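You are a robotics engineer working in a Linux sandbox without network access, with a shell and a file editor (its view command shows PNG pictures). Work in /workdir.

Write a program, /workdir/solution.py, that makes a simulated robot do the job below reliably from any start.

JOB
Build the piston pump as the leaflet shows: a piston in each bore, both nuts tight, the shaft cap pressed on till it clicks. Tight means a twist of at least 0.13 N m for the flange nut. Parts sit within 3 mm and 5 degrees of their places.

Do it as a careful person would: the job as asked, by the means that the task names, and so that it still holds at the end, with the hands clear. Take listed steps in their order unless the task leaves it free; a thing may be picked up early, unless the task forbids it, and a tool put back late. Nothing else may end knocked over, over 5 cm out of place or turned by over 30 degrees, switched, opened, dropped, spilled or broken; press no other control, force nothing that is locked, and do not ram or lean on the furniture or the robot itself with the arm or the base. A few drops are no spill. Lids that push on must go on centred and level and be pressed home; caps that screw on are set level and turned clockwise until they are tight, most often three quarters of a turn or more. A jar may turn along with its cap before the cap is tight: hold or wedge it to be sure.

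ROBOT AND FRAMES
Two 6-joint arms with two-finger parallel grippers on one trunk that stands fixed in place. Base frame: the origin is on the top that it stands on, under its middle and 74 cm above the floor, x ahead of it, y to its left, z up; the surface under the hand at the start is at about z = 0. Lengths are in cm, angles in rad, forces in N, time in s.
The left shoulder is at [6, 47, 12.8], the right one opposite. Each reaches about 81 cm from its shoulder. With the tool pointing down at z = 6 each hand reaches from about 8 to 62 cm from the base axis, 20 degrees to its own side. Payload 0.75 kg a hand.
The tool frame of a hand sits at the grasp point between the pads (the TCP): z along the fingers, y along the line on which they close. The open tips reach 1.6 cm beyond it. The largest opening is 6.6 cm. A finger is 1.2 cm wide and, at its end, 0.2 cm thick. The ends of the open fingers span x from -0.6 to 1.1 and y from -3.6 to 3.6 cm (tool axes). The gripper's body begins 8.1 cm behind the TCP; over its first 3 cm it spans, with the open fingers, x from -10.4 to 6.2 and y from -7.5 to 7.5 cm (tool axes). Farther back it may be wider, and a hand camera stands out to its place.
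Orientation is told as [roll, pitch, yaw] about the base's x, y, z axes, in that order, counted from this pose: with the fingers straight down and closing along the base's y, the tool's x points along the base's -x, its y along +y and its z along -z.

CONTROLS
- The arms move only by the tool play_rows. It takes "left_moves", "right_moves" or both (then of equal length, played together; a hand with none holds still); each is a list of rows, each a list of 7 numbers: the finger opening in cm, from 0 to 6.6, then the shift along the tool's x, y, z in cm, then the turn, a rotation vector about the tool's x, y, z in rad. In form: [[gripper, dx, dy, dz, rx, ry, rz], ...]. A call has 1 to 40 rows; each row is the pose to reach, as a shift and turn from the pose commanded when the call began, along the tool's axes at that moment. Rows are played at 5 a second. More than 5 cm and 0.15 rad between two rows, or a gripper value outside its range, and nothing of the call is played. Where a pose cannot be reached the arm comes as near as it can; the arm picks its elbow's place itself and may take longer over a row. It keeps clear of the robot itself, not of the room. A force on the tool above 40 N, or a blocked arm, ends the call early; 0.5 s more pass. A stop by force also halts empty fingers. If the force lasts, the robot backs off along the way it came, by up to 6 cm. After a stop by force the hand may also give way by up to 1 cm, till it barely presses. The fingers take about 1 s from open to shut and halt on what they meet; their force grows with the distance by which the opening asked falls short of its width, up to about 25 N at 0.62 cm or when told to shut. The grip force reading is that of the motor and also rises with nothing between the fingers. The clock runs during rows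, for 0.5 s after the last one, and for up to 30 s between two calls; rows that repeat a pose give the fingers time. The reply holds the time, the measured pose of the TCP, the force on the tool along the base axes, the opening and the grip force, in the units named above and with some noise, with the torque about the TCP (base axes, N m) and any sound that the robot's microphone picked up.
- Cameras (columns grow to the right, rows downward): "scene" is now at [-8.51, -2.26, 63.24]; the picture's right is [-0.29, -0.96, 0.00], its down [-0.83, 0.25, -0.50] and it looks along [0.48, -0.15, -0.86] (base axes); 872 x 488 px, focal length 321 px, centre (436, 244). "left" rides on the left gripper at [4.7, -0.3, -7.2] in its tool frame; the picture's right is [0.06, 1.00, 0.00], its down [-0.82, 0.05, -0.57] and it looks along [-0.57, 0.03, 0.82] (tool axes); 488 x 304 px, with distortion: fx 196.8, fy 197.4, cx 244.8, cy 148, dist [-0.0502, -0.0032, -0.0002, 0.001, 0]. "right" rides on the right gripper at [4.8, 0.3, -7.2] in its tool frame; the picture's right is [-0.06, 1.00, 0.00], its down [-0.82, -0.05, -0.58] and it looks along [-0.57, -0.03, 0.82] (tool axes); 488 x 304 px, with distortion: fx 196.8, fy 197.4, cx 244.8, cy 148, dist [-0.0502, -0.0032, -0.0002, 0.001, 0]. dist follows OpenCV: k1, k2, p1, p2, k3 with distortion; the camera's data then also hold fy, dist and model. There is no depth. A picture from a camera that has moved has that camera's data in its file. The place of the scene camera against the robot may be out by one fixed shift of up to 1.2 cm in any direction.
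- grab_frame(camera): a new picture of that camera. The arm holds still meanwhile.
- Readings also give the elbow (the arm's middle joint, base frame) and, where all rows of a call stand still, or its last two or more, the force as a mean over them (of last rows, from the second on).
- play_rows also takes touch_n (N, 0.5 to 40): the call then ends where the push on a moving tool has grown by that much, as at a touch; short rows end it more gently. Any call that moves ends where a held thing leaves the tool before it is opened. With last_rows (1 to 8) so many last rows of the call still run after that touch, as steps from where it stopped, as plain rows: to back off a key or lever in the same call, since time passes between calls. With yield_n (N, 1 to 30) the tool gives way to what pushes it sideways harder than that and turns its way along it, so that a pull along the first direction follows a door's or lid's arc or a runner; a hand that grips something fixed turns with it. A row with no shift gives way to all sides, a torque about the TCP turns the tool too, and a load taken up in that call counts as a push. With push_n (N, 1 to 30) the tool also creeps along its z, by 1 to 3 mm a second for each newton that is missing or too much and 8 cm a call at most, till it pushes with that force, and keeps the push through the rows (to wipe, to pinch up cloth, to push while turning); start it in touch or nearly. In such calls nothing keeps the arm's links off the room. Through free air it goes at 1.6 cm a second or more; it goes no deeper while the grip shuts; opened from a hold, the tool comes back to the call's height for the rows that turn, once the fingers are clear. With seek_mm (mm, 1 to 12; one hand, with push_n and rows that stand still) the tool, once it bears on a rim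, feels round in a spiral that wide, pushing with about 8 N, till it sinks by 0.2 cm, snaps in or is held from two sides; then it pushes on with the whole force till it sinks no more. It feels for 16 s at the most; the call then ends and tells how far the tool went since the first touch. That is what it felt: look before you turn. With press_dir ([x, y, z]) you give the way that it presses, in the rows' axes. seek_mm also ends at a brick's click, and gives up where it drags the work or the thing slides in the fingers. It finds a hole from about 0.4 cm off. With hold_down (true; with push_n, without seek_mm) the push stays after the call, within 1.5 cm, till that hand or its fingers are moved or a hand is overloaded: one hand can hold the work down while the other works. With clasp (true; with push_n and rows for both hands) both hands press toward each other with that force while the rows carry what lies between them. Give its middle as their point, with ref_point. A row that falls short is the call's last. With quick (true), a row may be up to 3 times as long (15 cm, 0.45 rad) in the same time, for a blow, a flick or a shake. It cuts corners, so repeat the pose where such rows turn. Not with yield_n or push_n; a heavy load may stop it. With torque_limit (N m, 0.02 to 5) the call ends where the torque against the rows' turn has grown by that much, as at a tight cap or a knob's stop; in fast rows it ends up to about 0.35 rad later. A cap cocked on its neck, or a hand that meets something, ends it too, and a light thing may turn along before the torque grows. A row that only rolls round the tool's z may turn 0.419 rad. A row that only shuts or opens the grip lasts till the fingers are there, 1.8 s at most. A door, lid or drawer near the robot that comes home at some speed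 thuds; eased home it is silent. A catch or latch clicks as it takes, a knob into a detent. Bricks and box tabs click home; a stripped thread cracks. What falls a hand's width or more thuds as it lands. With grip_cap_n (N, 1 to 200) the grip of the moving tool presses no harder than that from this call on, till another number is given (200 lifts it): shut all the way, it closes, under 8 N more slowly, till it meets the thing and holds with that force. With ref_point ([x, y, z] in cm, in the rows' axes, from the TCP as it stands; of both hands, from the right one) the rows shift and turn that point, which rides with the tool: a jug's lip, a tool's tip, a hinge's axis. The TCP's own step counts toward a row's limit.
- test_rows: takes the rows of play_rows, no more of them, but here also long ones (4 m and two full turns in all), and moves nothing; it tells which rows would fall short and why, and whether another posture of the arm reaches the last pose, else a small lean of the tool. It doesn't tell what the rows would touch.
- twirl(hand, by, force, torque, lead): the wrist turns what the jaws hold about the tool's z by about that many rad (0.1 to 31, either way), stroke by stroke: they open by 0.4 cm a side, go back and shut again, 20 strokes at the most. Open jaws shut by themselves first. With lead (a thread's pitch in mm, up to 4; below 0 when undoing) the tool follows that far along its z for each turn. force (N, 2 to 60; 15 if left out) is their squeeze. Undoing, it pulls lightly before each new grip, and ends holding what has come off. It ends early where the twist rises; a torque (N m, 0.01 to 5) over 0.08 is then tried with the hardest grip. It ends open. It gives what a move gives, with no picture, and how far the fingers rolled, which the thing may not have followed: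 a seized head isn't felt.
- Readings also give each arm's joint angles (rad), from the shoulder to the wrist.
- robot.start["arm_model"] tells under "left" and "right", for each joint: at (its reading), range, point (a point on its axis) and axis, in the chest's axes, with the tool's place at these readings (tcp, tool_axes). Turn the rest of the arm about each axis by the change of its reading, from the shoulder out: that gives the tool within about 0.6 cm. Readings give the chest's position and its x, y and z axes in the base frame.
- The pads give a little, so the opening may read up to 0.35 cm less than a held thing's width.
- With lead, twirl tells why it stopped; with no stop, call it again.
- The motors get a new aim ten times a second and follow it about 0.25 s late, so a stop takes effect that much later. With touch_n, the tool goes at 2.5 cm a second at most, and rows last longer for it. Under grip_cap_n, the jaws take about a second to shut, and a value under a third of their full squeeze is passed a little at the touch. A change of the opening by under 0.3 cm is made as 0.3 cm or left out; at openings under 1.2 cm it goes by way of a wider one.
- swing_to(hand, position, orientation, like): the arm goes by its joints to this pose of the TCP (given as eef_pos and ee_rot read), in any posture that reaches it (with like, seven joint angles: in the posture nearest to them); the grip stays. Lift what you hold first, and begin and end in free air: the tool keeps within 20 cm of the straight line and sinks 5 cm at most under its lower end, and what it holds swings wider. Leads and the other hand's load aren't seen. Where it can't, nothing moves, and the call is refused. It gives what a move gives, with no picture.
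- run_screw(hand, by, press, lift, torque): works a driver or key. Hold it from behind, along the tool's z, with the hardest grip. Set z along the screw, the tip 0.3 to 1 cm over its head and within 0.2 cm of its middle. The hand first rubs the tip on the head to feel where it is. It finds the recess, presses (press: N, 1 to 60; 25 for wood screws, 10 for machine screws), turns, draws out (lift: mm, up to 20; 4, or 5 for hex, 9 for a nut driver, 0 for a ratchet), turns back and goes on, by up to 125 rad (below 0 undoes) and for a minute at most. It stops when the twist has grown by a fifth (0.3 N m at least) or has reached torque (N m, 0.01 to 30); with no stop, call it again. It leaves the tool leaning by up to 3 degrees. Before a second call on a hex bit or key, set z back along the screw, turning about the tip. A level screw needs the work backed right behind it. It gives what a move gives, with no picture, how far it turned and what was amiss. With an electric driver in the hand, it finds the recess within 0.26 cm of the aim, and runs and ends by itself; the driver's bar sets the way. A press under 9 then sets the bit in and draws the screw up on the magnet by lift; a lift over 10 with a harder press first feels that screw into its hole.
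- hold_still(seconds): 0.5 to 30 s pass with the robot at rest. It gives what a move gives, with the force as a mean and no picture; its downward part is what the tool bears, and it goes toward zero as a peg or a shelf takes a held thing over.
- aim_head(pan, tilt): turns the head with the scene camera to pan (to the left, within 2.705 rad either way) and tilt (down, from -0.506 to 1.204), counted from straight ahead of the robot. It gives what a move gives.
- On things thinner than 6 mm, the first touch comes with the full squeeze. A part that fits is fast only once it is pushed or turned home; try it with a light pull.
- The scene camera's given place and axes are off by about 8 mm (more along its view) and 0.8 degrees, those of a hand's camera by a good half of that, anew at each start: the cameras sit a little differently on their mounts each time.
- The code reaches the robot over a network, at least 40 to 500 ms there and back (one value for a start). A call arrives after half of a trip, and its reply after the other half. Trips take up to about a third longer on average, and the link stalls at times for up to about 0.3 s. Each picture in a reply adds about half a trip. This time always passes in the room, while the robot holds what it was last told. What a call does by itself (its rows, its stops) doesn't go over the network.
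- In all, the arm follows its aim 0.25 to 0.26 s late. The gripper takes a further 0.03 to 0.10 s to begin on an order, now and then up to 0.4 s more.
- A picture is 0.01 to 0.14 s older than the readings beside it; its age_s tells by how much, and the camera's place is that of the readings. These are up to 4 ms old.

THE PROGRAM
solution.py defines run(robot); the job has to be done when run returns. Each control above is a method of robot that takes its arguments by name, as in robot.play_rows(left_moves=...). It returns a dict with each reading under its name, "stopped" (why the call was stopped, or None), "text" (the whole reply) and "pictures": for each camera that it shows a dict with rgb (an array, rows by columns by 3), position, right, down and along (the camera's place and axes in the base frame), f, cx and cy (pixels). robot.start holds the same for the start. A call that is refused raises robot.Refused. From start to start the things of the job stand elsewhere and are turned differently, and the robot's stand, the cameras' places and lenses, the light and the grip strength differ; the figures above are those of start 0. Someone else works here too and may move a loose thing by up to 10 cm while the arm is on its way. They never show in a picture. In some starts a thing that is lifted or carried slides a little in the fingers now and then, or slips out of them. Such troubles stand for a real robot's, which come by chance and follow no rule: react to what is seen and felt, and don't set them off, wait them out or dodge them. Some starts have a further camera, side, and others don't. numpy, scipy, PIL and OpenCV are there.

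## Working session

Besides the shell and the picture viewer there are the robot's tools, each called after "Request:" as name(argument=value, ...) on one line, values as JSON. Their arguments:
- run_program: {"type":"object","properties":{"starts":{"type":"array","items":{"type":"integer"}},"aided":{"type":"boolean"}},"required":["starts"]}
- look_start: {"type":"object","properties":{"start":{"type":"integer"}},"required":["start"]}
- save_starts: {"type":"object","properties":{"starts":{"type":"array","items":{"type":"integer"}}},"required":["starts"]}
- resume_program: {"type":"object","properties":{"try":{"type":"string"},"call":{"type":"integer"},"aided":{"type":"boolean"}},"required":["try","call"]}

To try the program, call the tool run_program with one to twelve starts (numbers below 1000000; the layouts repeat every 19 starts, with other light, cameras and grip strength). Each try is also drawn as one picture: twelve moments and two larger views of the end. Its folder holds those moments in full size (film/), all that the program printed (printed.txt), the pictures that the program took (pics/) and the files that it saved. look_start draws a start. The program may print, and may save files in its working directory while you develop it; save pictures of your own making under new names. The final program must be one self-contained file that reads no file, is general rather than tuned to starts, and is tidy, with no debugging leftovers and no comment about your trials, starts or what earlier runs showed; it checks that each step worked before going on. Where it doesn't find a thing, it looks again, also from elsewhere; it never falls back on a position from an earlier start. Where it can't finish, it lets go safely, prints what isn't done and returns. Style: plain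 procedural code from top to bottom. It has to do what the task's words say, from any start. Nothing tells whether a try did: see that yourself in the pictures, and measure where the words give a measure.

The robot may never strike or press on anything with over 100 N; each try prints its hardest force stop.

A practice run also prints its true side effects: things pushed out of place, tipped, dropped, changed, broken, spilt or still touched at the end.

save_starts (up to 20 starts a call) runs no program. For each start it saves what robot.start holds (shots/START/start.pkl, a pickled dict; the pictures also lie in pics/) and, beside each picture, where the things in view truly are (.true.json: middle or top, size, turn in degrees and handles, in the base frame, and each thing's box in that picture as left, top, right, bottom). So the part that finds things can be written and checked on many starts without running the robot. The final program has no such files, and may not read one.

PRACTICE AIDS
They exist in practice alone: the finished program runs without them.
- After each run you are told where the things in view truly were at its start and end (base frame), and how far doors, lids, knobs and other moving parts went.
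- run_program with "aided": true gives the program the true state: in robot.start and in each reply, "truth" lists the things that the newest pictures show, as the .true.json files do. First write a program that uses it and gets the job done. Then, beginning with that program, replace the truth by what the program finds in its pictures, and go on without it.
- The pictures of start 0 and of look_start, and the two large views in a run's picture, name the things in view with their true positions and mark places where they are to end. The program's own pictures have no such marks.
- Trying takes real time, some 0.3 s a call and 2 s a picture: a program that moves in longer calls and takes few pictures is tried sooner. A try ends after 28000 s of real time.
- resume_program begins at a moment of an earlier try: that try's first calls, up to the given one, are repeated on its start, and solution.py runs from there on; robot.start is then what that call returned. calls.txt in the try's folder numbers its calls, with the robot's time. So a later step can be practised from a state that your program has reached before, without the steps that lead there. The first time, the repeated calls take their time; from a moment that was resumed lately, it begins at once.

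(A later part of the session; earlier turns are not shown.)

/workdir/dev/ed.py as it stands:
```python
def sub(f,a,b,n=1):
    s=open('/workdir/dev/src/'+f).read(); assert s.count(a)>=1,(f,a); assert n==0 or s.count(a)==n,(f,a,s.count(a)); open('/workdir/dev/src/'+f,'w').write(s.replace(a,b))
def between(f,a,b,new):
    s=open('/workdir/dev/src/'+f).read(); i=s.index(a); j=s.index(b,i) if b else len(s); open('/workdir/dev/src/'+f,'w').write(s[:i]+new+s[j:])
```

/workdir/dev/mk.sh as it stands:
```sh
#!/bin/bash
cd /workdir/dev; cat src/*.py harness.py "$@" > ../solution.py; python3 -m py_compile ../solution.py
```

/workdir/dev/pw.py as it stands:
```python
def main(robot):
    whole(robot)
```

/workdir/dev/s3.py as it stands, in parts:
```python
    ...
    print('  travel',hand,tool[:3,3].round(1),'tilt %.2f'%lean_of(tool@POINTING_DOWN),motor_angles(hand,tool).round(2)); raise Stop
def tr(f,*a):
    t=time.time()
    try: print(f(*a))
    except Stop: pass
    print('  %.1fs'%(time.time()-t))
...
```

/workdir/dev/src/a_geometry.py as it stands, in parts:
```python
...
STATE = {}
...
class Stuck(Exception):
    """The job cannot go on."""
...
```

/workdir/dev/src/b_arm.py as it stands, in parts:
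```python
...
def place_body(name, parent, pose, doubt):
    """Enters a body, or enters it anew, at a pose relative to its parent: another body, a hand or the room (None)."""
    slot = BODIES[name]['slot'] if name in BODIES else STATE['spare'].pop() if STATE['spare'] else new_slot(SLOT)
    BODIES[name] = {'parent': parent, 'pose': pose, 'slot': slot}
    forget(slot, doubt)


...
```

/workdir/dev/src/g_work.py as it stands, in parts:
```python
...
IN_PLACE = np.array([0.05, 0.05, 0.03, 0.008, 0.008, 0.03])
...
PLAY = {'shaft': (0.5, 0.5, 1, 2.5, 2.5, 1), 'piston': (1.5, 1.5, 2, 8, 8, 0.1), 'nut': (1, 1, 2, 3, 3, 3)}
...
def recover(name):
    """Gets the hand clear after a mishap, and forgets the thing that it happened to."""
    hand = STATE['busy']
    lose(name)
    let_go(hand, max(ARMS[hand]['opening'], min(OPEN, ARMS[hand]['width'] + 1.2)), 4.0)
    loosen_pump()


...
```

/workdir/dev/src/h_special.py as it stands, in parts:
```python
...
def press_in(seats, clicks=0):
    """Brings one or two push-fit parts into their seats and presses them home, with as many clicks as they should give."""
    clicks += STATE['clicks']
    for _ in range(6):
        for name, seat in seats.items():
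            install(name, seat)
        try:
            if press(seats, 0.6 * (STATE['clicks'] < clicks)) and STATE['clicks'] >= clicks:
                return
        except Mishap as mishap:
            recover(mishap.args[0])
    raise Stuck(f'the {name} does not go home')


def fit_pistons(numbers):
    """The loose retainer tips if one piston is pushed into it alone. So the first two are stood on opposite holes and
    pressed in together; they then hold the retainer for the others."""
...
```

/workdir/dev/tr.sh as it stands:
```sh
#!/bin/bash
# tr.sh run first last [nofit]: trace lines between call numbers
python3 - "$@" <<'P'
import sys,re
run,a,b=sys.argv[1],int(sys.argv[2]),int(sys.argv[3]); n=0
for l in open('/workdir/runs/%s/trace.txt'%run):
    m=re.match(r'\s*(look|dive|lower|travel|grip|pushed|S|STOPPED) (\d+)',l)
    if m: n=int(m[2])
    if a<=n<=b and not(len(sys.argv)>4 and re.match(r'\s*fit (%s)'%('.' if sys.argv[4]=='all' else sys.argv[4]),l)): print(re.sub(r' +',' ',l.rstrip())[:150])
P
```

```bash
cd /workdir/dev; sed -i 's/^def tr(f/import lib; lib.travel=travel\ndef tr(f/' s3.py; python3 s3.py 050_start7 050_start8
```

```text
050_start7 56 valve plate True [-0.06 -0.02  0.01  0.01 -0.    0.  ] True 0.5s
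050_start7 76 barrel True [ 0.06 -0.02  0.12  0.01  0.01 -0.  ] True 0.3s
  travel right [28.6 -5.9 14.6] tilt 0.00 [ 1.09  0.43  1.25 -0.03  1.46 -0.78]
  0.0s
  travel left [47.6 18.5 24. ] tilt 0.15 [-0.58  0.4   0.99 -0.02  1.61  0.02]
  0.0s
  travel left [ 7.7 28.  11. ] tilt 0.00 [-1.48 -0.52  2.46 -0.02  1.2  -0.  ]
  0.0s
050_start7 97 collar True [-0.02 -0.05  0.05 -0.   -0.01  0.19] True 0.3s
050_start7 127 retainer True [ 0.07 -0.02  0.13  0.01 -0.    0.  ] True 0.3s
050_start7 155 piston 1 True [-0.06 -0.09  3.81  0.07 -0.02 -0.13] True 0.5s
  travel right [29.7 -3.9 19.4] tilt 0.00 [ 1.09  0.53  0.92 -0.03  1.69 -0.09]
  0.5s
050_start7 494 shaft True [ 0.01 -0.05 -0.63 -0.01 -0.01 -0.04] True 0.6s
  travel right [28.8 -5.2 20.9] tilt 0.00 [ 1.09  0.47  0.97 -0.03  1.7  -0.08]
  0.7s
050_start7 528 thrust plate True [-0.08  0.01  0.11  0.01 -0.01 -0.  ] True 0.6s
050_start7 561 bearing True [-0.02 -0.03  0.02  0.    0.01  0.26] True 0.8s
  travel right [28.9 -5.6 17.3] tilt 0.00 [ 1.09  0.44  1.15 -0.03  1.56  0.3 ]
  1.1s
050_start7 590 housing True [-0.06  0.02 -0.11  0.01  0.01  0.01] True 1.1s
  travel right [29.4 -8.7 24.8] tilt 0.00 [ 1.05  0.37  1.   -0.03  1.77 -0.83]
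  0.0s
  travel left [47.6 18.5 24. ] tilt 0.15 [-0.58  0.41  0.97 -0.03  1.62  0.03]
  0.0s
  travel left [ 7.7 28.  11. ] tilt 0.00 [-1.48 -0.52  2.46 -0.02  1.21  0.01]
  0.0s
050_start7 609 nut 1 True [ 0.13  0.01  1.14  0.02 -0.    0.43] True 1.8s
050_start7 842 cap True [-0.03 -0.01 -0.04 -0.01  0.02 -0.14] True 1.7s
  travel right [28.7 -5.4 21.9] tilt 0.00 [ 1.09  0.46  0.95 -0.03  1.73 -0.08]
  1.7s
050_start8 52 valve plate True [ 0.02  0.05 -0.04  0.01 -0.01 -0.  ] True 0.4s
050_start8 74 barrel True [ 0.01  0.01 -0.03  0.01 -0.   -0.  ] True 0.5s
  travel left [28.4  5.2 14.6] tilt 0.00 [-1.09  0.42  1.27  0.    1.43 -0.86]
  0.0s
  travel left [47.6 18.5 24. ] tilt 0.15 [-0.62  0.43  0.93  0.01  1.6  -0.07]
  0.0s
  travel left [ 7.7 28.  11. ] tilt 0.00 [-1.5  -0.48  2.44  0.01  1.15 -0.07]
  0.0s
050_start8 98 collar True [ 0.08  0.04 -0.02  0.01 -0.01  0.25] True 0.3s
050_start8 124 retainer True [ 0.01 -0.09  0.32  0.13 -0.05 -0.01] False 0.4s
050_start8 174 piston 1 True [-0.04 -0.01  3.61  0.02 -0.    0.02] True 0.4s
  travel left [30.5  5.1 19.2] tilt 0.00 [-1.06  0.46  1.04  0.01  1.61  0.07]
  0.6s
050_start8 433 shaft True [ 0.06  0.03 -0.18 -0.02  0.01 -0.18] True 0.7s
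  travel left [28.6  5.1 21.4] tilt 0.00 [-1.09  0.43  1.02  0.    1.66  0.04]
  0.8s
050_start8 459 thrust plate True [ 0.1   0.01 -0.06 -0.01 -0.01 -0.  ] True 0.8s
050_start8 493 bearing True [-0.01  0.02  0.12  0.01 -0.    0.15] True 0.8s
  travel left [28.2  4.9 17.4] tilt 0.00 [-1.1   0.42  1.17  0.    1.52  1.21]
  1.2s
050_start8 540 housing False  False 0.4s
  travel left [25.5  6.1 24.8] tilt 0.00 [-1.14  0.35  1.02  0.    1.73 -0.91]
  0.0s
  travel left [47.6 18.5 24. ] tilt 0.15 [-0.62  0.43  0.93  0.    1.6  -0.07]
  0.0s
  travel left [ 7.7 28.  11. ] tilt 0.00 [-1.5  -0.48  2.44  0.    1.15 -0.07]
  0.0s
```

```bash
cd /workdir/dev; python3 - <<'P'
from ed import *
sub('h_special.py',"""and STATE['clicks'] >= clicks:
                return
        except Mishap as mishap:
            recover(mishap.args[0])
    raise Stuck(f'the {name} does not go home')
""","""and STATE['clicks'] >= clicks:
                break
        except Mishap as mishap:
            recover(mishap.args[0])
    else:
        raise Stuck(f'the {name} does not go home')
    for name, seat in seats.items():
        place_body(name, seat.carrier, seat.pose, IN_PLACE * PLAY['shaft'])
""")
P
./mk.sh pw.py; rm -rf src_v6; cp -r src src_v6
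```

```text
(no output)
```

Request:
run_program(starts=[6,11,12,13,14,15,16,17,18,21,23,29])

```text
start 6: the program ran to its end; ended at 140 s after 76 calls; force stops 0; side effects: none; picture: runs/051_start6/film.png
truly, at the start (base frame, cm): valve plate middle [29.0, -44.7, 2.7], turned 96.0 degrees; cylinder barrel middle [61.4, 1.3, 2.5], turned 121.0 degrees; guide collar middle [64.0, 13.9, 1.9], turned 104.0 degrees; retainer plate middle [28.1, -36.2, 2.6], turned 96.0 degrees; piston middle [50.8, -43.9, 3.6], turned 57.0 degrees; piston middle [53.0, -40.6, 3.6], turned 57.0 degrees; piston middle [55.1, -37.2, 3.6], turned 57.0 degrees; piston middle [57.3, -33.8, 3.6], turned 57.0 degrees; piston middle [48.5, -40.1, 3.6], turned 57.0 degrees; piston middle [50.7, -36.7, 3.6], turned 57.0 degrees; piston middle [52.8, -33.4, 3.6], turned 57.0 degrees; drive shaft middle [61.4, 24.6, 6.6], turned 104.0 degrees; thrust plate middle [27.2, -27.8, 2.7], turned 96.0 degrees; shaft bearing middle [62.9, 19.3, 1.8], turned 104.0 degrees; pump housing middle [40.6, 12.7, 4.9], turned 72.0 degrees; flange nut middle [68.7, 15.1, 1.9], turned 104.0 degrees
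truly, at the end (base frame, cm): valve plate middle [29.0, -44.7, 2.7], turned 96.0 degrees; cylinder barrel middle [61.4, 1.3, 2.5], turned 121.0 degrees; guide collar middle [64.0, 13.9, 1.9], turned 104.0 degrees; retainer plate middle [28.1, -36.2, 2.6], turned 96.0 degrees; piston middle [50.8, -43.9, 3.6], turned 57.0 degrees; piston middle [53.0, -40.6, 3.6], turned 57.0 degrees; piston middle [55.1, -37.2, 3.6], turned 57.0 degrees; piston middle [57.3, -33.8, 3.6], turned 57.0 degrees; piston middle [48.5, -40.1, 3.6], turned 57.0 degrees; piston middle [50.7, -36.7, 3.6], turned 57.0 degrees; piston middle [52.8, -33.4, 3.6], turned 57.0 degrees; drive shaft middle [61.4, 24.6, 6.6], turned 104.0 degrees; thrust plate middle [27.2, -27.8, 2.7], turned 96.0 degrees; shaft bearing middle [62.9, 19.3, 1.8], turned 104.0 degrees; pump housing middle [40.6, 12.7, 4.9], turned 72.0 degrees; flange nut middle [68.7, 15.1, 1.9], turned 104.0 degrees
Stopped, because the barrel was not found. Not done: valve plate, barrel, collar, retainer, piston in bore 1, piston in bore 6, piston in bore 2, piston in bore 5, piston in bore 7, piston in bore 3, shaft, thrust plate, bearing, housing, nuts, cap
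76 END OK

start 11: the program ran to its end; ended at 415 s after 227 calls; force stops 0; side effects: none; picture: runs/051_start11/film.png
truly, at the start (base frame, cm): valve plate middle [47.9, 23.3, 2.7], turned -100.0 degrees; cylinder barrel middle [13.6, -22.4, 2.5], turned -87.0 degrees; guide collar middle [28.6, -26.1, 1.9], turned -100.0 degrees; retainer plate middle [46.4, 15.0, 2.6], turned -100.0 degrees; piston middle [22.8, 23.3, 3.6], turned -53.0 degrees; piston middle [25.2, 20.1, 3.6], turned -53.0 degrees; piston middle [27.6, 16.9, 3.6], turned -53.0 degrees; piston middle [30.0, 13.7, 3.6], turned -53.0 degrees; piston middle [27.2, 24.1, 3.6], turned -53.0 degrees; piston middle [29.6, 20.9, 3.6], turned -53.0 degrees; piston middle [32.0, 17.7, 3.6], turned -53.0 degrees; drive shaft middle [26.7, -36.9, 6.6], turned -100.0 degrees; thrust plate middle [44.9, 6.6, 2.7], turned -100.0 degrees; shaft bearing middle [27.4, -31.5, 1.8], turned -100.0 degrees; pump housing middle [41.1, -31.3, 4.9], turned -62.0 degrees; flange nut middle [23.9, -25.3, 1.9], turned -100.0 degrees
truly, at the end (base frame, cm): valve plate middle [28.5, -5.0, 4.3], turned -92.0 degrees; cylinder barrel middle [28.5, -5.0, 7.1], turned -90.0 degrees; guide collar middle [28.5, -5.1, 9.3], turned -81.0 degrees; retainer plate middle [28.5, -5.0, 9.8], turned -141.0 degrees; piston middle [30.5, -4.6, 8.1], turned -19.0 degrees; piston middle [25.2, 20.1, 3.6], turned -53.0 degrees; piston middle [27.6, 16.9, 3.6], turned -53.0 degrees; piston middle [26.4, -4.5, 8.1], turned -17.0 degrees; piston middle [27.2, 24.1, 3.6], turned -53.0 degrees; piston middle [28.5, -7.1, 8.1], turned -84.0 degrees; piston middle [32.0, 17.7, 3.6], turned -53.0 degrees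; drive shaft middle [26.7, -36.9, 6.6], turned -100.0 degrees; thrust plate middle [44.9, 6.6, 2.7], turned -100.0 degrees; shaft bearing middle [27.4, -31.5, 1.8], turned -100.0 degrees; pump housing middle [41.1, -31.3, 4.9], turned -62.0 degrees; flange nut middle [23.9, -25.3, 1.9], turned -100.0 degrees
Stopped, because the piston 2 is out of reach. Not done: piston in bore 2, piston in bore 5, piston in bore 7, piston in bore 3, shaft, thrust plate, bearing, housing, nuts, cap
226 FAIL piston in bore 2 Stuck('the piston 2 is out of reach') [('fit_pistons', 1744), ('press_in', 1728), ('install', 1652), ('hand_over', 1622)]
227 END OK

start 12: the program ran to its end; ended at 439 s after 246 calls; force stops 0; side effects: none; picture: runs/051_start12/film.png
truly, at the start (base frame, cm): valve plate middle [46.2, 25.2, 2.7], turned -83.0 degrees; cylinder barrel middle [18.4, -13.2, 2.5], turned -128.0 degrees; guide collar middle [26.1, -30.6, 1.9], turned -128.0 degrees; retainer plate middle [47.2, 16.7, 2.6], turned -83.0 degrees; piston middle [14.4, 24.9, 3.6], turned -75.0 degrees; piston middle [15.4, 21.1, 3.6], turned -75.0 degrees; piston middle [16.5, 17.2, 3.6], turned -75.0 degrees; piston middle [17.6, 13.4, 3.6], turned -75.0 degrees; piston middle [18.8, 24.1, 3.6], turned -75.0 degrees; piston middle [19.8, 20.2, 3.6], turned -75.0 degrees; piston middle [20.9, 16.4, 3.6], turned -75.0 degrees; drive shaft middle [19.4, -39.2, 6.6], turned -128.0 degrees; thrust plate middle [48.2, 8.3, 2.7], turned -83.0 degrees; shaft bearing middle [22.6, -34.8, 1.8], turned -128.0 degrees; pump housing middle [38.9, -30.3, 4.9], turned -83.0 degrees; flange nut middle [22.4, -27.6, 1.9], turned -128.0 degrees
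truly, at the end (base frame, cm): valve plate middle [28.5, -5.0, 4.3], turned -90.0 degrees; cylinder barrel middle [28.5, -5.0, 7.1], turned -142.0 degrees; guide collar middle [28.5, -5.0, 9.3], turned -107.0 degrees; retainer plate middle [28.5, -5.0, 9.8], turned -91.0 degrees; piston middle [30.5, -4.5, 8.1], turned -31.0 degrees; piston middle [15.4, 21.1, 3.6], turned -75.0 degrees; piston middle [16.5, 17.2, 3.6], turned -75.0 degrees; piston middle [26.5, -4.5, 8.1], turned -20.0 degrees; piston middle [18.8, 24.1, 3.6], turned -75.0 degrees; piston middle [28.5, -7.1, 8.1], turned -73.0 degrees; piston middle [20.9, 16.4, 3.6], turned -75.0 degrees; drive shaft middle [19.4, -39.2, 6.6], turned -128.0 degrees; thrust plate middle [48.2, 8.3, 2.7], turned -83.0 degrees; shaft bearing middle [22.6, -34.8, 1.8], turned -128.0 degrees; pump housing middle [38.9, -30.3, 4.9], turned -83.0 degrees; flange nut middle [22.4, -27.6, 1.9], turned -128.0 degrees
Stopped, because the piston 2 is out of reach. Not done: piston in bore 2, piston in bore 5, piston in bore 7, piston in bore 3, shaft, thrust plate, bearing, housing, nuts, cap
245 FAIL piston in bore 2 Stuck('the piston 2 is out of reach') [('fit_pistons', 1744), ('press_in', 1728), ('install', 1652), ('hand_over', 1622)]
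246 END OK

start 13: the program ran to its end; ended at 438 s after 293 calls; force stops 0; side effects: pump retainer is still touched; picture: runs/051_start13/film.png
truly, at the start (base frame, cm): valve plate middle [42.3, 18.6, 2.7], turned -78.0 degrees; cylinder barrel middle [15.8, -10.1, 2.5], turned -100.0 degrees; guide collar middle [15.9, -22.4, 1.9], turned -86.0 degrees; retainer plate middle [44.2, 10.3, 2.6], turned -78.0 degrees; piston middle [26.8, 22.2, 3.6], turned -104.0 degrees; piston middle [25.9, 18.3, 3.6], turned -104.0 degrees; piston middle [24.9, 14.4, 3.6], turned -104.0 degrees; piston middle [24.0, 10.5, 3.6], turned -104.0 degrees; piston middle [30.3, 19.3, 3.6], turned -104.0 degrees; piston middle [29.3, 15.4, 3.6], turned -104.0 degrees; piston middle [28.4, 11.5, 3.6], turned -104.0 degrees; drive shaft middle [16.6, -33.4, 6.6], turned -86.0 degrees; thrust plate middle [46.0, 2.0, 2.7], turned -78.0 degrees; shaft bearing middle [16.0, -27.9, 1.8], turned -86.0 degrees; pump housing middle [39.6, -19.1, 4.9], turned -78.0 degrees; piston holder middle [27.4, 15.9, 1.5], turned -104.0 degrees
truly, at the end (base frame, cm): valve plate middle [28.5, -5.0, 4.3], turned -91.0 degrees; cylinder barrel middle [28.5, -5.0, 7.1], turned -89.0 degrees; guide collar middle [28.5, -5.0, 9.3], turned -65.0 degrees; retainer plate middle [20.7, -1.8, 22.4], turned -2.0 degrees; piston middle [26.8, 22.2, 3.6], turned -104.0 degrees; piston middle [25.9, 18.3, 3.6], turned -104.0 degrees; piston middle [24.9, 14.4, 3.6], turned -104.0 degrees; piston middle [24.0, 10.5, 3.6], turned -104.0 degrees; piston middle [30.3, 19.3, 3.6], turned -104.0 degrees; piston middle [29.3, 15.4, 3.6], turned -104.0 degrees; piston middle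 [28.4, 11.5, 3.6], turned -104.0 degrees; drive shaft middle [16.6, -33.4, 6.6], turned -86.0 degrees; thrust plate middle [46.0, 2.0, 2.7], turned -77.0 degrees; pump housing middle [39.6, -19.1, 4.9], turned -78.0 degrees; piston holder middle [27.4, 15.9, 1.5], turned -104.0 degrees; plate holder middle [44.1, 10.3, 1.4], turned -77.0 degrees
Stopped, because row 2 steps farther than a row can; nothing moved. Not done: retainer, piston in bore 1, piston in bore 6, piston in bore 2, piston in bore 5, piston in bore 7, piston in bore 3, shaft, thrust plate, bearing, housing, nuts, cap
The hands could not be cleared: the retainer does not go on
281 TEXT left hand out of reach, approached as far as the arm can: row 1 (row 1: joint 5 at its end (1 is at 
283 TEXT left hand out of reach, approached as far as the arm can: row 1 (row 1: joint 5 at its end (1 is at 
285 TEXT left hand out of reach, approached as far as the arm can: row 1 (row 1: joint 5 at its end (1 is at 
287 TEXT left hand out of reach, approached as far as the arm can: row 1 (row 1: joint 5 at its end (1 is at 
289 TEXT left hand out of reach, approached as far as the arm can: row 1 (row 1: joint 5 at its end (1 is at 
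292 TEXT left hand out of reach, approached as far as the arm can: row 1 (row 1: joint 5 at its end (1 is at 
293 END OK

start 14: the program ran to its end; ended at 454 s after 248 calls; force stops 0; side effects: none; picture: runs/051_start14/film.png
truly, at the start (base frame, cm): valve plate middle [39.0, 23.7, 2.7], turned -66.0 degrees; cylinder barrel middle [21.6, -19.7, 2.5], turned -105.0 degrees; guide collar middle [19.9, -35.0, 1.9], turned -56.0 degrees; retainer plate middle [42.4, 16.0, 2.6], turned -66.0 degrees; drive shaft middle [26.1, -44.1, 6.6], turned -56.0 degrees; thrust plate middle [45.9, 8.2, 2.7], turned -66.0 degrees; shaft bearing middle [22.8, -39.6, 1.8], turned -56.0 degrees; pump housing middle [37.4, -26.1, 4.9], turned -81.0 degrees; flange nut middle [16.0, -37.6, 1.9], turned -56.0 degrees; flange nut middle [18.7, -41.8, 1.9], turned -56.0 degrees; shaft cap middle [21.4, -46.0, 2.2], turned -56.0 degrees; plate holder middle [42.4, 16.0, 1.4], turned -66.0 degrees; piston holder middle [12.8, 17.9, 1.5], turned -123.0 degrees; leaflet middle [65.2, -16.2, 13.3], turned -98.0 degrees; shaft holder middle [21.2, -40.7, 2.0], turned -56.0 degrees
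truly, at the end (base frame, cm): valve plate middle [28.5, -5.0, 4.3], turned -90.0 degrees; cylinder barrel middle [28.5, -5.0, 7.1], turned -90.0 degrees; guide collar middle [28.5, -5.0, 9.3], turned -40.0 degrees; retainer plate middle [28.5, -4.9, 9.8], turned -90.0 degrees; piston middle [30.5, -4.5, 8.1], turned -68.0 degrees; piston middle [26.5, -4.5, 8.0], turned -65.0 degrees; piston middle [28.5, -7.1, 8.1], turned -113.0 degrees; drive shaft middle [26.1, -44.1, 6.6], turned -56.0 degrees; thrust plate middle [45.9, 8.3, 2.7], turned -66.0 degrees; shaft bearing middle [22.8, -39.6, 1.8], turned -56.0 degrees; pump housing middle [37.4, -26.1, 4.9], turned -81.0 degrees; flange nut middle [15.9, -37.6, 1.9], turned -56.0 degrees; flange nut middle [18.7, -41.8, 1.9], turned -56.0 degrees; shaft cap middle [21.4, -46.0, 2.2], turned -56.0 degrees; shaft holder middle [21.2, -40.7, 2.0], turned -56.0 degrees
Stopped, because the piston 2 is out of reach. Not done: piston in bore 2, piston in bore 5, piston in bore 7, piston in bore 3, shaft, thrust plate, bearing, housing, nuts, cap
66 STOPPED 66 stopped in row 5 (right hand): the held thing left the tool; the commanded pose is now the
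66 MISHAP barrel ['travel', 'follow', 'send'] [ 22.59 -19.06  12.86]
71 FOUND barrel None [ 22.35 -19.8   -0.    -0.     0.     0.02]
247 FAIL piston in bore 2 Stuck('the piston 2 is out of reach') [('fit_pistons', 1744), ('press_in', 1728), ('install', 1652), ('hand_over', 1622)]
248 END OK

start 15: the program ran to its end; ended at 544 s after 230 calls; force stops 0; side effects: none; picture: runs/051_start15/film.png
truly, at the start (base frame, cm): valve plate middle [41.5, 29.1, 2.7], turned -97.0 degrees; cylinder barrel middle [13.6, -21.4, 2.5], turned -77.0 degrees; guide collar middle [25.6, -31.2, 1.9], turned -92.0 degrees; retainer plate middle [40.5, 20.6, 2.6], turned -97.0 degrees; piston middle [19.6, 15.1, 3.6], turned -128.0 degrees; drive shaft middle [25.2, -42.2, 6.6], turned -92.0 degrees; thrust plate middle [39.5, 12.2, 2.7], turned -97.0 degrees; shaft bearing middle [25.2, -36.7, 1.8], turned -92.0 degrees; pump housing middle [43.9, -19.7, 4.9], turned -58.0 degrees; flange nut middle [20.8, -31.0, 1.9], turned -92.0 degrees; flange nut middle [20.6, -36.0, 1.9], turned -92.0 degrees; shaft cap middle [20.2, -41.0, 2.2], turned -92.0 degrees; plate holder middle [40.5, 20.6, 1.4], turned -97.0 degrees; piston holder middle [15.6, 13.1, 1.5], turned -128.0 degrees; shaft holder middle [23.2, -36.6, 2.0], turned -92.0 degrees; leaflet middle [65.6, -10.6, 13.3], turned -89.0 degrees
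truly, at the end (base frame, cm): valve plate middle [28.5, -5.0, 4.3], turned -90.0 degrees; cylinder barrel middle [28.5, -5.0, 7.1], turned -90.0 degrees; guide collar middle [28.5, -5.0, 9.3], turned -72.0 degrees; retainer plate middle [28.4, -4.9, 9.8], turned -142.0 degrees; piston middle [30.5, -4.5, 8.1], turned -73.0 degrees; piston middle [14.5, -3.8, 2.4], turned -139.0 degrees; piston middle [26.4, -4.5, 8.1], turned 149.0 degrees; piston middle [28.4, -7.1, 8.1], turned -101.0 degrees; drive shaft middle [25.2, -42.2, 6.6], turned -92.0 degrees; thrust plate middle [39.5, 12.2, 2.7], turned -97.0 degrees; shaft bearing middle [25.2, -36.7, 1.8], turned -92.0 degrees; pump housing middle [43.9, -19.7, 4.9], turned -58.0 degrees; flange nut middle [20.8, -31.0, 1.9], turned -92.0 degrees; flange nut middle [20.6, -36.0, 1.9], turned -92.0 degrees; shaft cap middle [20.2, -41.0, 2.2], turned -92.0 degrees; shaft holder middle [23.2, -36.6, 2.0], turned -92.0 degrees
Stopped, because the piston 2 is out of reach. Not done: piston in bore 2, piston in bore 5, piston in bore 7, piston in bore 3, shaft, thrust plate, bearing, housing, nuts, cap
229 FAIL piston in bore 2 Stuck('the piston 2 is out of reach') [('fit_pistons', 1744), ('press_in', 1728), ('install', 1652), ('hand_over', 1622)]
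230 END OK

start 16: the program ran to its end; ended at 527 s after 348 calls; force stops 1, the hardest at 56 N; side effects: pump valve plate is still touched; picture: runs/051_start16/film.png
truly, at the start (base frame, cm): valve plate middle [46.2, 30.4, 2.7], turned -89.0 degrees; cylinder barrel middle [12.6, -20.5, 2.5], turned -77.0 degrees; guide collar middle [26.2, -24.2, 1.9], turned -80.0 degrees; retainer plate middle [46.4, 21.9, 2.6], turned -89.0 degrees; piston middle [14.2, 14.9, 3.6], turned -89.0 degrees; piston middle [14.3, 10.9, 3.6], turned -89.0 degrees; piston middle [14.3, 6.9, 3.6], turned -89.0 degrees; piston middle [14.4, 2.9, 3.6], turned -89.0 degrees; piston middle [18.2, 13.0, 3.6], turned -89.0 degrees; piston middle [18.3, 9.0, 3.6], turned -89.0 degrees; piston middle [18.3, 5.0, 3.6], turned -89.0 degrees; drive shaft middle [28.2, -35.0, 6.6], turned -80.0 degrees; thrust plate middle [46.6, 13.4, 2.7], turned -89.0 degrees; shaft bearing middle [27.0, -29.6, 1.8], turned -80.0 degrees; pump housing middle [42.6, -32.0, 4.9], turned -107.0 degrees; flange nut middle [21.5, -25.0, 1.9], turned -80.0 degrees
truly, at the end (base frame, cm): valve plate middle [17.3, -7.6, 8.9], turned 112.0 degrees; cylinder barrel middle [12.6, -20.5, 2.5], turned -77.0 degrees; guide collar middle [26.2, -24.2, 1.9], turned -80.0 degrees; retainer plate middle [46.4, 21.9, 2.6], turned -88.0 degrees; piston middle [11.8, 4.8, 3.6], turned -56.0 degrees; piston middle [13.8, 1.4, 3.6], turned -48.0 degrees; piston middle [15.9, -2.1, 3.6], turned -48.0 degrees; piston middle [14.2, 8.5, 3.6], turned -62.0 degrees; piston middle [16.2, 5.1, 3.6], turned -71.0 degrees; piston middle [18.3, 1.7, 3.6], turned -48.0 degrees; drive shaft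 middle [28.2, -35.0, 6.6], turned -80.0 degrees; thrust plate middle [46.6, 13.4, 2.7], turned -88.0 degrees; shaft bearing middle [27.0, -29.6, 1.8], turned -80.0 degrees; pump housing middle [42.6, -32.0, 4.9], turned -107.0 degrees; flange nut middle [21.5, -25.0, 1.9], turned -80.0 degrees; flange nut middle [22.4, -29.9, 1.9], turned -80.0 degrees
Stopped, because the valve plate does not go on. Not done: valve plate, barrel, collar, retainer, piston in bore 1, piston in bore 6, piston in bore 2, piston in bore 5, piston in bore 7, piston in bore 3, shaft, thrust plate, bearing, housing, nuts, cap
The hands could not be cleared: the valve plate does not go on
341 TEXT left hand out of reach, approached as far as the arm can: row 1 (row 1: the arm would meet the robot
342 TEXT left hand out of reach, approached as far as the arm can: row 1 (row 1: the arm would meet the robot
343 TEXT left hand out of reach, approached as far as the arm can: row 1 (row 1: the arm would meet the robot
344 TEXT left hand out of reach, approached as far as the arm can: row 1 (row 1: the arm would meet the robot
346 TEXT left hand out of reach, approached as far as the arm can: row 1 (row 1: the arm would meet the robot
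347 TEXT left hand out of reach, approached as far as the arm can: row 1 (row 1: the arm would meet the robot
348 END OK

start 17: the program ran to its end; ended at 291 s after 183 calls; force stops 0; side effects: none; picture: runs/051_start17/film.png
truly, at the start (base frame, cm): valve plate middle [44.0, 23.7, 2.7], turned -95.0 degrees; cylinder barrel middle [25.3, -22.6, 2.5], turned -67.0 degrees; guide collar middle [13.7, -19.4, 1.9], turned -98.0 degrees; retainer plate middle [43.3, 15.2, 2.6], turned -95.0 degrees; piston middle [12.7, 21.7, 3.6], turned -88.0 degrees; piston middle [12.8, 17.7, 3.6], turned -88.0 degrees; piston middle [13.0, 13.7, 3.6], turned -88.0 degrees; piston middle [13.1, 9.7, 3.6], turned -88.0 degrees; piston middle [16.8, 19.9, 3.6], turned -88.0 degrees; piston middle [16.9, 15.9, 3.6], turned -88.0 degrees; piston middle [17.0, 11.9, 3.6], turned -88.0 degrees; drive shaft middle [12.2, -30.3, 6.6], turned -98.0 degrees; thrust plate middle [42.6, 6.8, 2.7], turned -95.0 degrees; shaft bearing middle [12.7, -24.9, 1.8], turned -98.0 degrees; pump housing middle [46.7, -25.0, 4.9], turned -97.0 degrees; flange nut middle [8.9, -18.8, 1.9], turned -98.0 degrees
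truly, at the end (base frame, cm): valve plate middle [28.5, -5.0, 4.3], turned -90.0 degrees; cylinder barrel middle [28.5, -5.0, 7.1], turned -39.0 degrees; guide collar middle [28.5, -4.9, 9.3], turned -133.0 degrees; retainer plate middle [43.0, 15.0, 2.6], turned -92.0 degrees; piston middle [12.7, 21.7, 3.6], turned -88.0 degrees; piston middle [12.8, 17.7, 3.6], turned -88.0 degrees; piston middle [13.0, 13.7, 3.6], turned -88.0 degrees; piston middle [13.1, 9.7, 3.6], turned -88.0 degrees; piston middle [16.8, 19.9, 3.6], turned -88.0 degrees; piston middle [16.9, 15.9, 3.6], turned -88.0 degrees; piston middle [17.0, 11.9, 3.6], turned -88.0 degrees; drive shaft middle [12.2, -30.3, 6.6], turned -98.0 degrees; thrust plate middle [42.6, 6.8, 2.7], turned -95.0 degrees; shaft bearing middle [12.7, -24.9, 1.8], turned -98.0 degrees; pump housing middle [46.7, -25.0, 4.9], turned -97.0 degrees; flange nut middle [8.9, -18.8, 1.9], turned -98.0 degrees
Stopped, because the retainer was not found. Not done: retainer, piston in bore 1, piston in bore 6, piston in bore 2, piston in bore 5, piston in bore 7, piston in bore 3, shaft, thrust plate, bearing, housing, nuts, cap
102 STOPPED 102 stopped in row 6 (left hand): the held thing left the tool; the commanded pose is now the 
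102 MISHAP retainer ['slide', 'follow', 'send'] [43.62 14.25  6.41]
115 FOUND retainer plate rack [43.55 14.24  2.06  0.03 -0.01 -1.73]
119 MISHAP plate rack ['carry', 'take', 'check_place'] [43.68 14.39  0.02]
182 FAIL retainer Stuck('the retainer was not found') [('install', 1644), ('find', 1358)]
183 END OK

start 18: the program ran to its end; ended at 568 s after 337 calls; force stops 0; side effects: none; picture: runs/051_start18/film.png
truly, at the start (base frame, cm): valve plate middle [33.3, -33.5, 2.7], turned 117.0 degrees; cylinder barrel middle [27.8, 13.4, 2.5], turned 133.0 degrees; guide collar middle [9.7, 20.3, 1.9], turned 112.0 degrees; retainer plate middle [29.4, -26.0, 2.6], turned 117.0 degrees; piston middle [45.5, -4.9, 3.6], turned 154.0 degrees; piston middle [41.9, -3.1, 3.6], turned 154.0 degrees; piston middle [38.3, -1.4, 3.6], turned 154.0 degrees; piston middle [34.7, 0.4, 3.6], turned 154.0 degrees; piston middle [41.9, -7.6, 3.6], turned 154.0 degrees; piston middle [38.4, -5.9, 3.6], turned 154.0 degrees; piston middle [34.8, -4.1, 3.6], turned 154.0 degrees; drive shaft middle [5.6, 30.5, 6.6], turned 112.0 degrees; thrust plate middle [25.4, -18.4, 2.7], turned 117.0 degrees; shaft bearing middle [7.9, 25.5, 1.8], turned 112.0 degrees; pump housing middle [-8.0, 14.6, 4.9], turned 165.0 degrees; shaft cap middle [10.7, 31.4, 2.2], turned 112.0 degrees
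truly, at the end (base frame, cm): valve plate middle [18.7, -2.4, 4.3], turned 152.0 degrees; cylinder barrel middle [18.8, -2.5, 7.1], turned 135.0 degrees; guide collar middle [18.7, -2.5, 9.3], turned 127.0 degrees; retainer plate middle [18.7, -2.5, 9.8], turned 135.0 degrees; piston middle [41.9, -3.1, 3.6], turned 154.0 degrees; piston middle [38.3, -1.4, 3.6], turned 154.0 degrees; piston middle [16.7, -2.8, 8.1], turned 101.0 degrees; piston middle [41.9, -7.6, 3.6], turned 154.0 degrees; piston middle [19.4, -4.5, 8.0], turned -162.0 degrees; piston middle [34.8, -4.1, 3.6], turned 154.0 degrees; drive shaft middle [5.6, 30.5, 6.6], turned 112.0 degrees; thrust plate middle [25.4, -18.4, 2.7], turned 117.0 degrees; shaft bearing middle [7.9, 25.5, 1.8], turned 112.0 degrees; pump housing middle [-8.0, 14.6, 4.9], turned 165.0 degrees; shaft cap middle [10.7, 31.4, 2.2], turned 112.0 degrees; plate holder middle [29.3, -26.0, 1.4], turned 117.0 degrees
Stopped, because the piston 2 is out of reach. Not done: piston in bore 2, piston in bore 5, piston in bore 7, piston in bore 3, shaft, thrust plate, bearing, housing, nuts, cap
89 TEXT right hand out of reach, approached as far as the arm can: row 2 (row 2: the arm can't take that pos
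91 TEXT right hand out of reach, approached as far as the arm can: row 1 (row 1: the arm can't take that pos
92 STOPPED 92 stopped in row 6 (right hand): the held thing left the tool; the commanded pose is now the
92 MISHAP valve plate ['line_up', 'dive', 'send'] [18.27 -6.01  4.83]
97 FOUND valve plate base [18.22 -2.57  5.1  -0.19  0.4   2.33]
336 FAIL piston in bore 2 Stuck('the piston 2 is out of reach') [('fit_pistons', 1744), ('press_in', 1728), ('install', 1652), ('hand_over', 1622)]
337 END OK

start 21: the program ran to its end; ended at 376 s after 206 calls; force stops 0; side effects: none; picture: runs/051_start21/film.png
truly, at the start (base frame, cm): valve plate middle [40.4, 26.6, 2.7], turned -100.0 degrees; cylinder barrel middle [13.5, -6.5, 2.5], turned -120.0 degrees; guide collar middle [19.6, -23.1, 1.9], turned -95.0 degrees; retainer plate middle [38.8, 18.2, 2.6], turned -100.0 degrees; drive shaft middle [18.5, -34.0, 6.6], turned -95.0 degrees; thrust plate middle [37.3, 9.9, 2.7], turned -100.0 degrees; shaft bearing middle [18.9, -28.5, 1.8], turned -95.0 degrees; pump housing middle [37.6, -24.1, 4.9], turned -86.0 degrees; flange nut middle [14.8, -22.6, 1.9], turned -95.0 degrees; flange nut middle [14.3, -27.6, 1.9], turned -95.0 degrees; shaft cap middle [13.7, -32.5, 2.2], turned -95.0 degrees; plate holder middle [38.8, 18.2, 1.4], turned -100.0 degrees; shaft holder middle [16.9, -28.3, 2.0], turned -95.0 degrees; piston holder middle [13.0, 24.6, 1.5], turned -60.0 degrees
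truly, at the end (base frame, cm): valve plate middle [23.5, 0.0, 4.3], turned -91.0 degrees; cylinder barrel middle [23.5, 0.0, 7.1], turned -142.0 degrees; guide collar middle [23.5, 0.0, 9.3], turned -101.0 degrees; retainer plate middle [23.5, 0.1, 9.8], turned -142.0 degrees; piston middle [25.5, 0.5, 8.1], turned -134.0 degrees; piston middle [21.4, 0.5, 8.1], turned -5.0 degrees; piston middle [23.4, -2.1, 8.1], turned -65.0 degrees; drive shaft middle [18.5, -34.0, 6.6], turned -95.0 degrees; thrust plate middle [37.3, 9.9, 2.7], turned -100.0 degrees; shaft bearing middle [18.9, -28.5, 1.8], turned -95.0 degrees; pump housing middle [37.6, -24.1, 4.9], turned -86.0 degrees; flange nut middle [14.8, -22.6, 1.9], turned -95.0 degrees; flange nut middle [14.3, -27.6, 1.9], turned -95.0 degrees; shaft cap middle [13.6, -32.5, 2.2], turned -95.0 degrees; shaft holder middle [16.9, -28.3, 2.0], turned -95.0 degrees
Stopped, because the piston 2 is out of reach. Not done: piston in bore 2, piston in bore 5, piston in bore 7, piston in bore 3, shaft, thrust plate, bearing, housing, nuts, cap
205 FAIL piston in bore 2 Stuck('the piston 2 is out of reach') [('fit_pistons', 1744), ('press_in', 1728), ('install', 1652), ('hand_over', 1622)]
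206 END OK

start 23: the program ran to its end; ended at 507 s after 286 calls; force stops 0; side effects: none; picture: runs/051_start23/film.png
truly, at the start (base frame, cm): valve plate middle [1.6, -30.3, 2.7], turned 77.0 degrees; cylinder barrel middle [33.0, 10.9, 2.5], turned 97.0 degrees; guide collar middle [20.2, 18.1, 1.9], turned 87.0 degrees; retainer plate middle [3.6, -22.0, 2.6], turned 77.0 degrees; piston middle [23.6, -33.5, 3.6], turned 100.0 degrees; piston middle [22.9, -29.6, 3.6], turned 100.0 degrees; piston middle [22.2, -25.7, 3.6], turned 100.0 degrees; piston middle [21.5, -21.7, 3.6], turned 100.0 degrees; piston middle [19.3, -32.3, 3.6], turned 100.0 degrees; piston middle [18.6, -28.3, 3.6], turned 100.0 degrees; piston middle [17.9, -24.4, 3.6], turned 100.0 degrees; drive shaft middle [20.7, 29.1, 6.6], turned 87.0 degrees; thrust plate middle [5.6, -13.8, 2.7], turned 77.0 degrees; shaft bearing middle [20.6, 23.6, 1.8], turned 87.0 degrees; pump housing middle [1.4, 25.9, 4.9], turned 104.0 degrees; flange nut middle [25.0, 17.9, 1.9], turned 87.0 degrees
truly, at the end (base frame, cm): valve plate middle [1.6, -30.3, 2.7], turned 77.0 degrees; cylinder barrel middle [16.5, 0.0, 7.1], turned 87.0 degrees; guide collar middle [16.5, 0.0, 9.3], turned 71.0 degrees; retainer plate middle [16.6, 0.0, 9.8], turned 87.0 degrees; piston middle [18.3, 1.2, 8.1], turned -93.0 degrees; piston middle [16.6, 2.1, 8.1], turned 122.0 degrees; piston middle [22.2, -25.7, 3.6], turned 100.0 degrees; piston middle [14.5, -0.4, 8.1], turned 83.0 degrees; piston middle [19.3, -32.3, 3.6], turned 100.0 degrees; piston middle [17.4, -2.0, 8.1], turned 167.0 degrees; piston middle [17.9, -24.4, 3.6], turned 100.0 degrees; drive shaft middle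 [20.7, 29.1, 6.6], turned 87.0 degrees; thrust plate middle [16.5, 0.0, 4.3], turned 89.0 degrees; shaft bearing middle [20.6, 23.6, 1.8], turned 87.0 degrees; pump housing middle [1.4, 25.9, 4.9], turned 104.0 degrees; flange nut middle [25.0, 17.9, 1.9], turned 87.0 degrees
Stopped, because the piston 5 is out of reach. Not done: piston in bore 5, piston in bore 7, piston in bore 3, shaft, thrust plate, bearing, housing, nuts, cap
68 MISHAP valve plate ['install', 'carry', 'put'] [16.68 -0.28  4.01]
72 FOUND valve plate base [16.62 -0.23  3.81  0.02 -0.01  1.56]
285 FAIL piston in bore 5 Stuck('the piston 5 is out of reach') [('fit_pistons', 1744), ('press_in', 1728), ('install', 1652), ('hand_over', 1622)]
286 END OK

start 29: the program ran to its end; ended at 535 s after 244 calls; force stops 0; side effects: pump valve plate is still touched; picture: runs/051_start29/film.png
truly, at the start (base frame, cm): valve plate middle [46.4, 33.8, 2.7], turned -95.0 degrees; cylinder barrel middle [20.3, -10.8, 2.5], turned -121.0 degrees; guide collar middle [22.3, -22.0, 1.9], turned -109.0 degrees; retainer plate middle [45.7, 25.4, 2.6], turned -95.0 degrees; piston middle [18.3, 25.4, 3.6], turned -113.0 degrees; piston middle [16.7, 21.7, 3.6], turned -113.0 degrees; piston middle [15.2, 18.0, 3.6], turned -113.0 degrees; piston middle [13.6, 14.3, 3.6], turned -113.0 degrees; piston middle [21.2, 22.0, 3.6], turned -113.0 degrees; piston middle [19.6, 18.3, 3.6], turned -113.0 degrees; piston middle [18.1, 14.6, 3.6], turned -113.0 degrees; drive shaft middle [18.7, -32.4, 6.6], turned -109.0 degrees; thrust plate middle [44.9, 16.9, 2.7], turned -95.0 degrees; shaft bearing middle [20.4, -27.1, 1.8], turned -109.0 degrees; pump housing middle [44.5, -24.1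, 4.9], turned -100.0 degrees; flange nut middle [17.8, -20.4, 1.9], turned -109.0 degrees
truly, at the end (base frame, cm): valve plate middle [15.5, 0.0, 7.9], turned 22.0 degrees; cylinder barrel middle [20.3, -10.8, 2.5], turned -121.0 degrees; guide collar middle [22.3, -22.0, 1.9], turned -109.0 degrees; retainer plate middle [45.6, 25.4, 2.6], turned -95.0 degrees; piston middle [18.3, 25.4, 3.6], turned -113.0 degrees; piston middle [16.7, 21.7, 3.6], turned -113.0 degrees; piston middle [15.2, 18.0, 3.6], turned -113.0 degrees; piston middle [13.6, 14.3, 3.6], turned -113.0 degrees; piston middle [21.2, 22.0, 3.6], turned -113.0 degrees; piston middle [19.6, 18.3, 3.6], turned -113.0 degrees; piston middle [18.1, 14.6, 3.6], turned -113.0 degrees; drive shaft middle [18.7, -32.4, 6.6], turned -109.0 degrees; thrust plate middle [44.9, 16.9, 2.7], turned -95.0 degrees; shaft bearing middle [20.4, -27.1, 1.8], turned -109.0 degrees; pump housing middle [44.5, -24.1, 4.9], turned -100.0 degrees; flange nut middle [17.8, -20.4, 1.9], turned -109.0 degrees
Stopped, because the valve plate does not go on. Not done: valve plate, barrel, collar, retainer, piston in bore 1, piston in bore 6, piston in bore 2, piston in bore 5, piston in bore 7, piston in bore 3, shaft, thrust plate, bearing, housing, nuts, cap
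The hands could not be cleared: the valve plate does not go on
171 TEXT left hand out of reach, approached as far as the arm can: row 1 (row 1: joint 5 at its end (1 is at 
172 TEXT left hand out of reach, approached as far as the arm can: row 1 (row 1: joint 5 at its end (1 is at 
173 TEXT left hand out of reach, approached as far as the arm can: row 1 (row 1: joint 5 at its end (1 is at 
174 TEXT left hand out of reach, approached as far as the arm can: row 1 (row 1: joint 5 at its end (1 is at 
175 TEXT left hand out of reach, approached as far as the arm can: row 1 (row 1: joint 5 at its end (1 is at 
181 TEXT left hand out of reach, approached as far as the arm can: row 10 (row 10: joint 2, 5 at its end (1 i
244 END OK
```

```bash
cd /workdir/dev; ./tr.sh 051_start29 33 75 'ev|left fingers|right fingers' | cut -c1-120
```

```text
 travel 33 left [32. 47. 36.] miss [-0.04 -0.06 0.02] t 66.4
 travel 34 right [ 12.2 -35.66 28. ] miss [ 0.11 -0.06 -0.14] t 69.9
 look 35 right
 fit plate rack 0.34/1.00 [0.02 0.05 0.02 0. 0. 0. ]
 fit piston rack 0.33/0.99 [-0.07 0.15 0.11 0. 0. -0. ]
 fit base 0.52/0.99 [ 0.01 0.17 0.05 0. 0. -0. ]
 fit barrel 0.45/1.00 [ 0.02 0.01 -0.05 0. -0. 0. ]
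 fit shaft rack 0.25/1.00 [ 0.93 0.69 -0.01 -0. -0. -0.03]
 fit shaft rack 0.57/1.00 [-0.17 -0.03 0.04 -0. -0. 0.01]
 SURVEY [('base', array([28.02, 4.3 , -1.57])), ('plate rack', array([45.32, 24.66, -1.67])), ('piston rack', array([17.
== checkpoint survey call 35 t 69.9 cpu 13
STEP 0 valve plate
TAKE valve plate left tilt 0.00 [46.14 33.12 2.4 ]
 travel 36 right [ 32. -47. 36.] miss [0.05 0.16 0.04] t 75.5
 travel 37 left [46.41 32.87 14.13] miss [ 0.04 0.06 -0.09] t 78.7
 look 38 left
 fit plate rack 0.83/0.68 [-0.13 -0. 0.12 -0. -0. 0. ]
 fit plate rack 0.84/0.68 [-0.14 -0.01 0.13 -0. -0. 0. ]
 fit valve plate 0.91/1.00 [-0.01 0. -0. 0. -0. -0. ]
 fit valve plate 0.91/1.00 [-0.01 0. -0. 0. -0. -0. ]
 dive 39 [ 0.7 -0.7 1.1] rot [ 1. -2. 2.] n 1 trim [ 2. -1. 5. 2. -5. -1.]
 look 40 left
 fit plate rack 0.79/0.49 [-0.08 -0. 0.04 -0. 0. 0. ]
 fit plate rack 0.79/0.49 [-0.09 0. 0.04 -0. 0. 0. ]
 fit valve plate 0.82/1.00 [-0.01 -0. 0.02 0. -0. 0. ]
 fit valve plate 0.82/1.00 [-0.01 -0.01 0.02 0. -0. 0. ]
 dive 41 [-1.6 0.5 0.7] rot [ 1. 6. -3.] n 2 trim [ 1. 3. -1. 1. -0. 0.]
 dive 42 [ 0.1 0.2 -0.1] rot [-3. -3. -3.] n 3 trim [ 2. 2. 1. 0. -2. 1.]
 grip 43 0 -> width 5.66 force 26.4
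 slide 44 [46.13 32.94 7.85]
 look 45 left
 fit valve plate 0.77/1.00 [-0.04 -0.05 0.02 0. -0. -0. ]
 fit valve plate 0.77/1.00 [-0.04 -0.05 0.03 0. -0. -0. ]
 fit valve plate 0.77/1.00 [-0.04 -0.05 0.03 0. 0. 0. ]
 hold True [-0.38 -0. -1.59 0. -0.01 -0.9 ]
PUT valve plate base [-0.04 0.08 4. 0. 0. -0. ]
 travel 46 left [28.33 4.05 10.19] miss [ 0.06 0.17 -0.1 ] t 97.2
 look 47 left
 fit base 0.62/0.51 [-0.11 -0.12 -0.09 -0. -0. 0. ]
 fit valve plate 0.78/1.00 [-0. -0. 0. -0. 0. 0.]
 fit valve plate 0.78/1.00 [-0. -0.01 0.01 -0. 0. 0. ]
 fit valve plate 0.78/1.00 [-0. -0.01 0.01 -0. 0. 0. ]
 hold True [-0.39 -0. -1.59 0. -0. -0.9 ]
 dive 48 [ 0.8 -0.8 -0.1] rot [ 3. 2. -0.] n 1 trim [ 2. -0. 0. -0. 4. 2.]
 look 49 left
 fit base 0.64/0.47 [ 0. -0.01 0.02 -0. -0. 0. ]
 fit valve plate 0.78/1.00 [-0. 0. 0. -0. 0. -0.]
 fit valve plate 0.77/1.00 [-0. 0. 0.01 -0. 0. -0. ]
 fit valve plate 0.78/1.00 [-0.01 -0. 0.01 -0.01 0. -0. ]
 hold True [-0.39 0. -1.58 0. -0. -0.9 ]
 dive 50 [-0.8 -0.3 0.6] rot [ 1. -1. 4.] n 2 trim [ 2. 1. -1. -0. 4. -0.]
 dive 51 [ 0.1 0.2 -0.1] rot [-3. -2. 0.] n 3 trim [ 2. 0. 0. 0. 2. -1.]
 dive 52 [ 0.9 -0.5 3.5] rot [ 7. -1. -2.] n 3 trim [ 2. 0. 0. 0. 2. -1.]
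 lower 53 [28.27 4.01 6.6 ] lag [ 0.4 -1.3 4.7] [-1.0, -1.6, 12.9]
 lower 54 [28.37 3.9 6.39] lag [ 2.2 -1.7 8.7] [-1.8, -2.0, 16.8]
 lower 55 [28.36 3.91 6.37] lag [ 3.4 -2.3 11.8] [-2.7, -1.0, 16.2]
 pushed 55 left 0.69 [ 2. -1. 6.9]
 look 56 left
 fit valve plate 0.33/1.00 [-0.02 -0.04 0.06 -0.05 0.04 -0. ]
 fit valve plate 0.35/1.00 [-0.03 -0.06 0.11 -0.05 0.04 -0. ]
 fit valve plate 0.77/1.00 [-0.14 -0.17 0.18 -0.19 0.16 0. ]
 hold True [-0.61 -0. -1.4 -0.1 0.24 -0.89]
 slide 57 [28.19 4.21 7.66]
 look 58 left
 fit base 0.61/0.47 [ 0.01 0.03 0.04 -0. -0. 0. ]
 fit valve plate 0.80/1.00 [-0.02 -0.01 0.01 -0. -0.01 0. ]
 fit valve plate 0.80/1.00 [-0.02 -0.01 0.01 -0. -0.01 0. ]
 fit valve plate 0.80/1.00 [-0.02 -0.01 0.02 -0. -0.01 0.01]
 hold True [-0.62 0.01 -1.39 -0.11 0.23 -0.89]
 dive 59 [-0.4 0.7 0.1] rot [ 2. -2. -7.] n 4 trim [ 1. 1. -1. 1. 3. 1.]
 dive 60 [-1.2 0.4 -0.1] rot [-5. -1. -2.] n 5 trim [ 1. 1. -1. 0. 1. 1.]
 dive 61 [-0.4 0.2 0.2] rot [-4. 3. -2.] n 6 trim [ 2. 1. -0. -2. -0. 3.]
 dive 62 [2. 0.4 3.2] rot [11. 4. -1.] n 6 trim [ 2. 1. -0. -2. -0. 3.]
 lower 63 [28.52 3.91 6.69] lag [2.8 0.6 6.7] [0.6, -0.6, 10.4]
 lower 64 [28.41 3.89 6.35] lag [4.3 0. 8.7] [1.0, -2.3, 15.0]
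 lower 65 [28.42 3.91 6.35] lag [ 5.9 -0.2 13.6] [-0.2, -2.4, 19.5]
 pushed 65 left 0.74 [ 2.6 -0.3 7.4]
 look 66 left
 fit valve plate 0.12/1.00 [-0.01 -0.03 -0.02 0.01 -0.01 0. ]
 fit valve plate 0.17/1.00 [ 0.05 0.05 0.38 -0.04 0.03 0. ]
 fit valve plate 0.31/1.00 [-0.11 -0.15 0.38 -0.46 0.36 0.01]
 hold False [-0.62 0.01 -1.39 -0.11 0.23 -0.89]
 slide 67 [28.08 4.32 7.62]
 look 68 left
 fit base 0.59/0.48 [-0.02 -0.01 0.03 -0. -0. 0. ]
 fit valve plate 0.15/1.00 [ 0.01 -0.02 0.34 -0.08 0.04 0. ]
 fit valve plate 0.20/1.00 [ 0.01 -0.01 0.39 -0.06 0.04 0. ]
 fit valve plate 0.35/1.00 [-0.12 -0.16 0.39 -0.46 0.35 0.01]
 hold False [-0.62 0.01 -1.39 -0.11 0.23 -0.89]
 dive 69 [ 0.6 -0.3 -0.9] rot [-2. -0. -1.] n 7 trim [ 2. -1. 1. -2. -1. 4.]
 dive 70 [-0.3 0.2 0.6] rot [ 1. 1. -1.] n 8 trim [ 2. 0. 0. -2. -1. 5.]
 dive 71 [1.9 1.3 2.6] rot [10. 2. -4.] n 8 trim [ 2. 0. 0. -2. -1. 5.]
 lower 72 [28.23 4.05 6.27] lag [ 2.2 -0.5 3. ] [1.0, -2.1, 9.1]
 lower 73 [28.2 4.02 6.22] lag [ 3.8 -1.1 8. ] [0.3, -2.3, 11.1]
 lower 74 [28.18 4.02 6.2 ] lag [ 3.8 -1.3 13.5] [-4.4, 4.3, 17.8]
 lower 75 [28.2 4.01 6.11] lag [ 4. -1.1 14.2] [-3.4, 3.2, 18.6]
```

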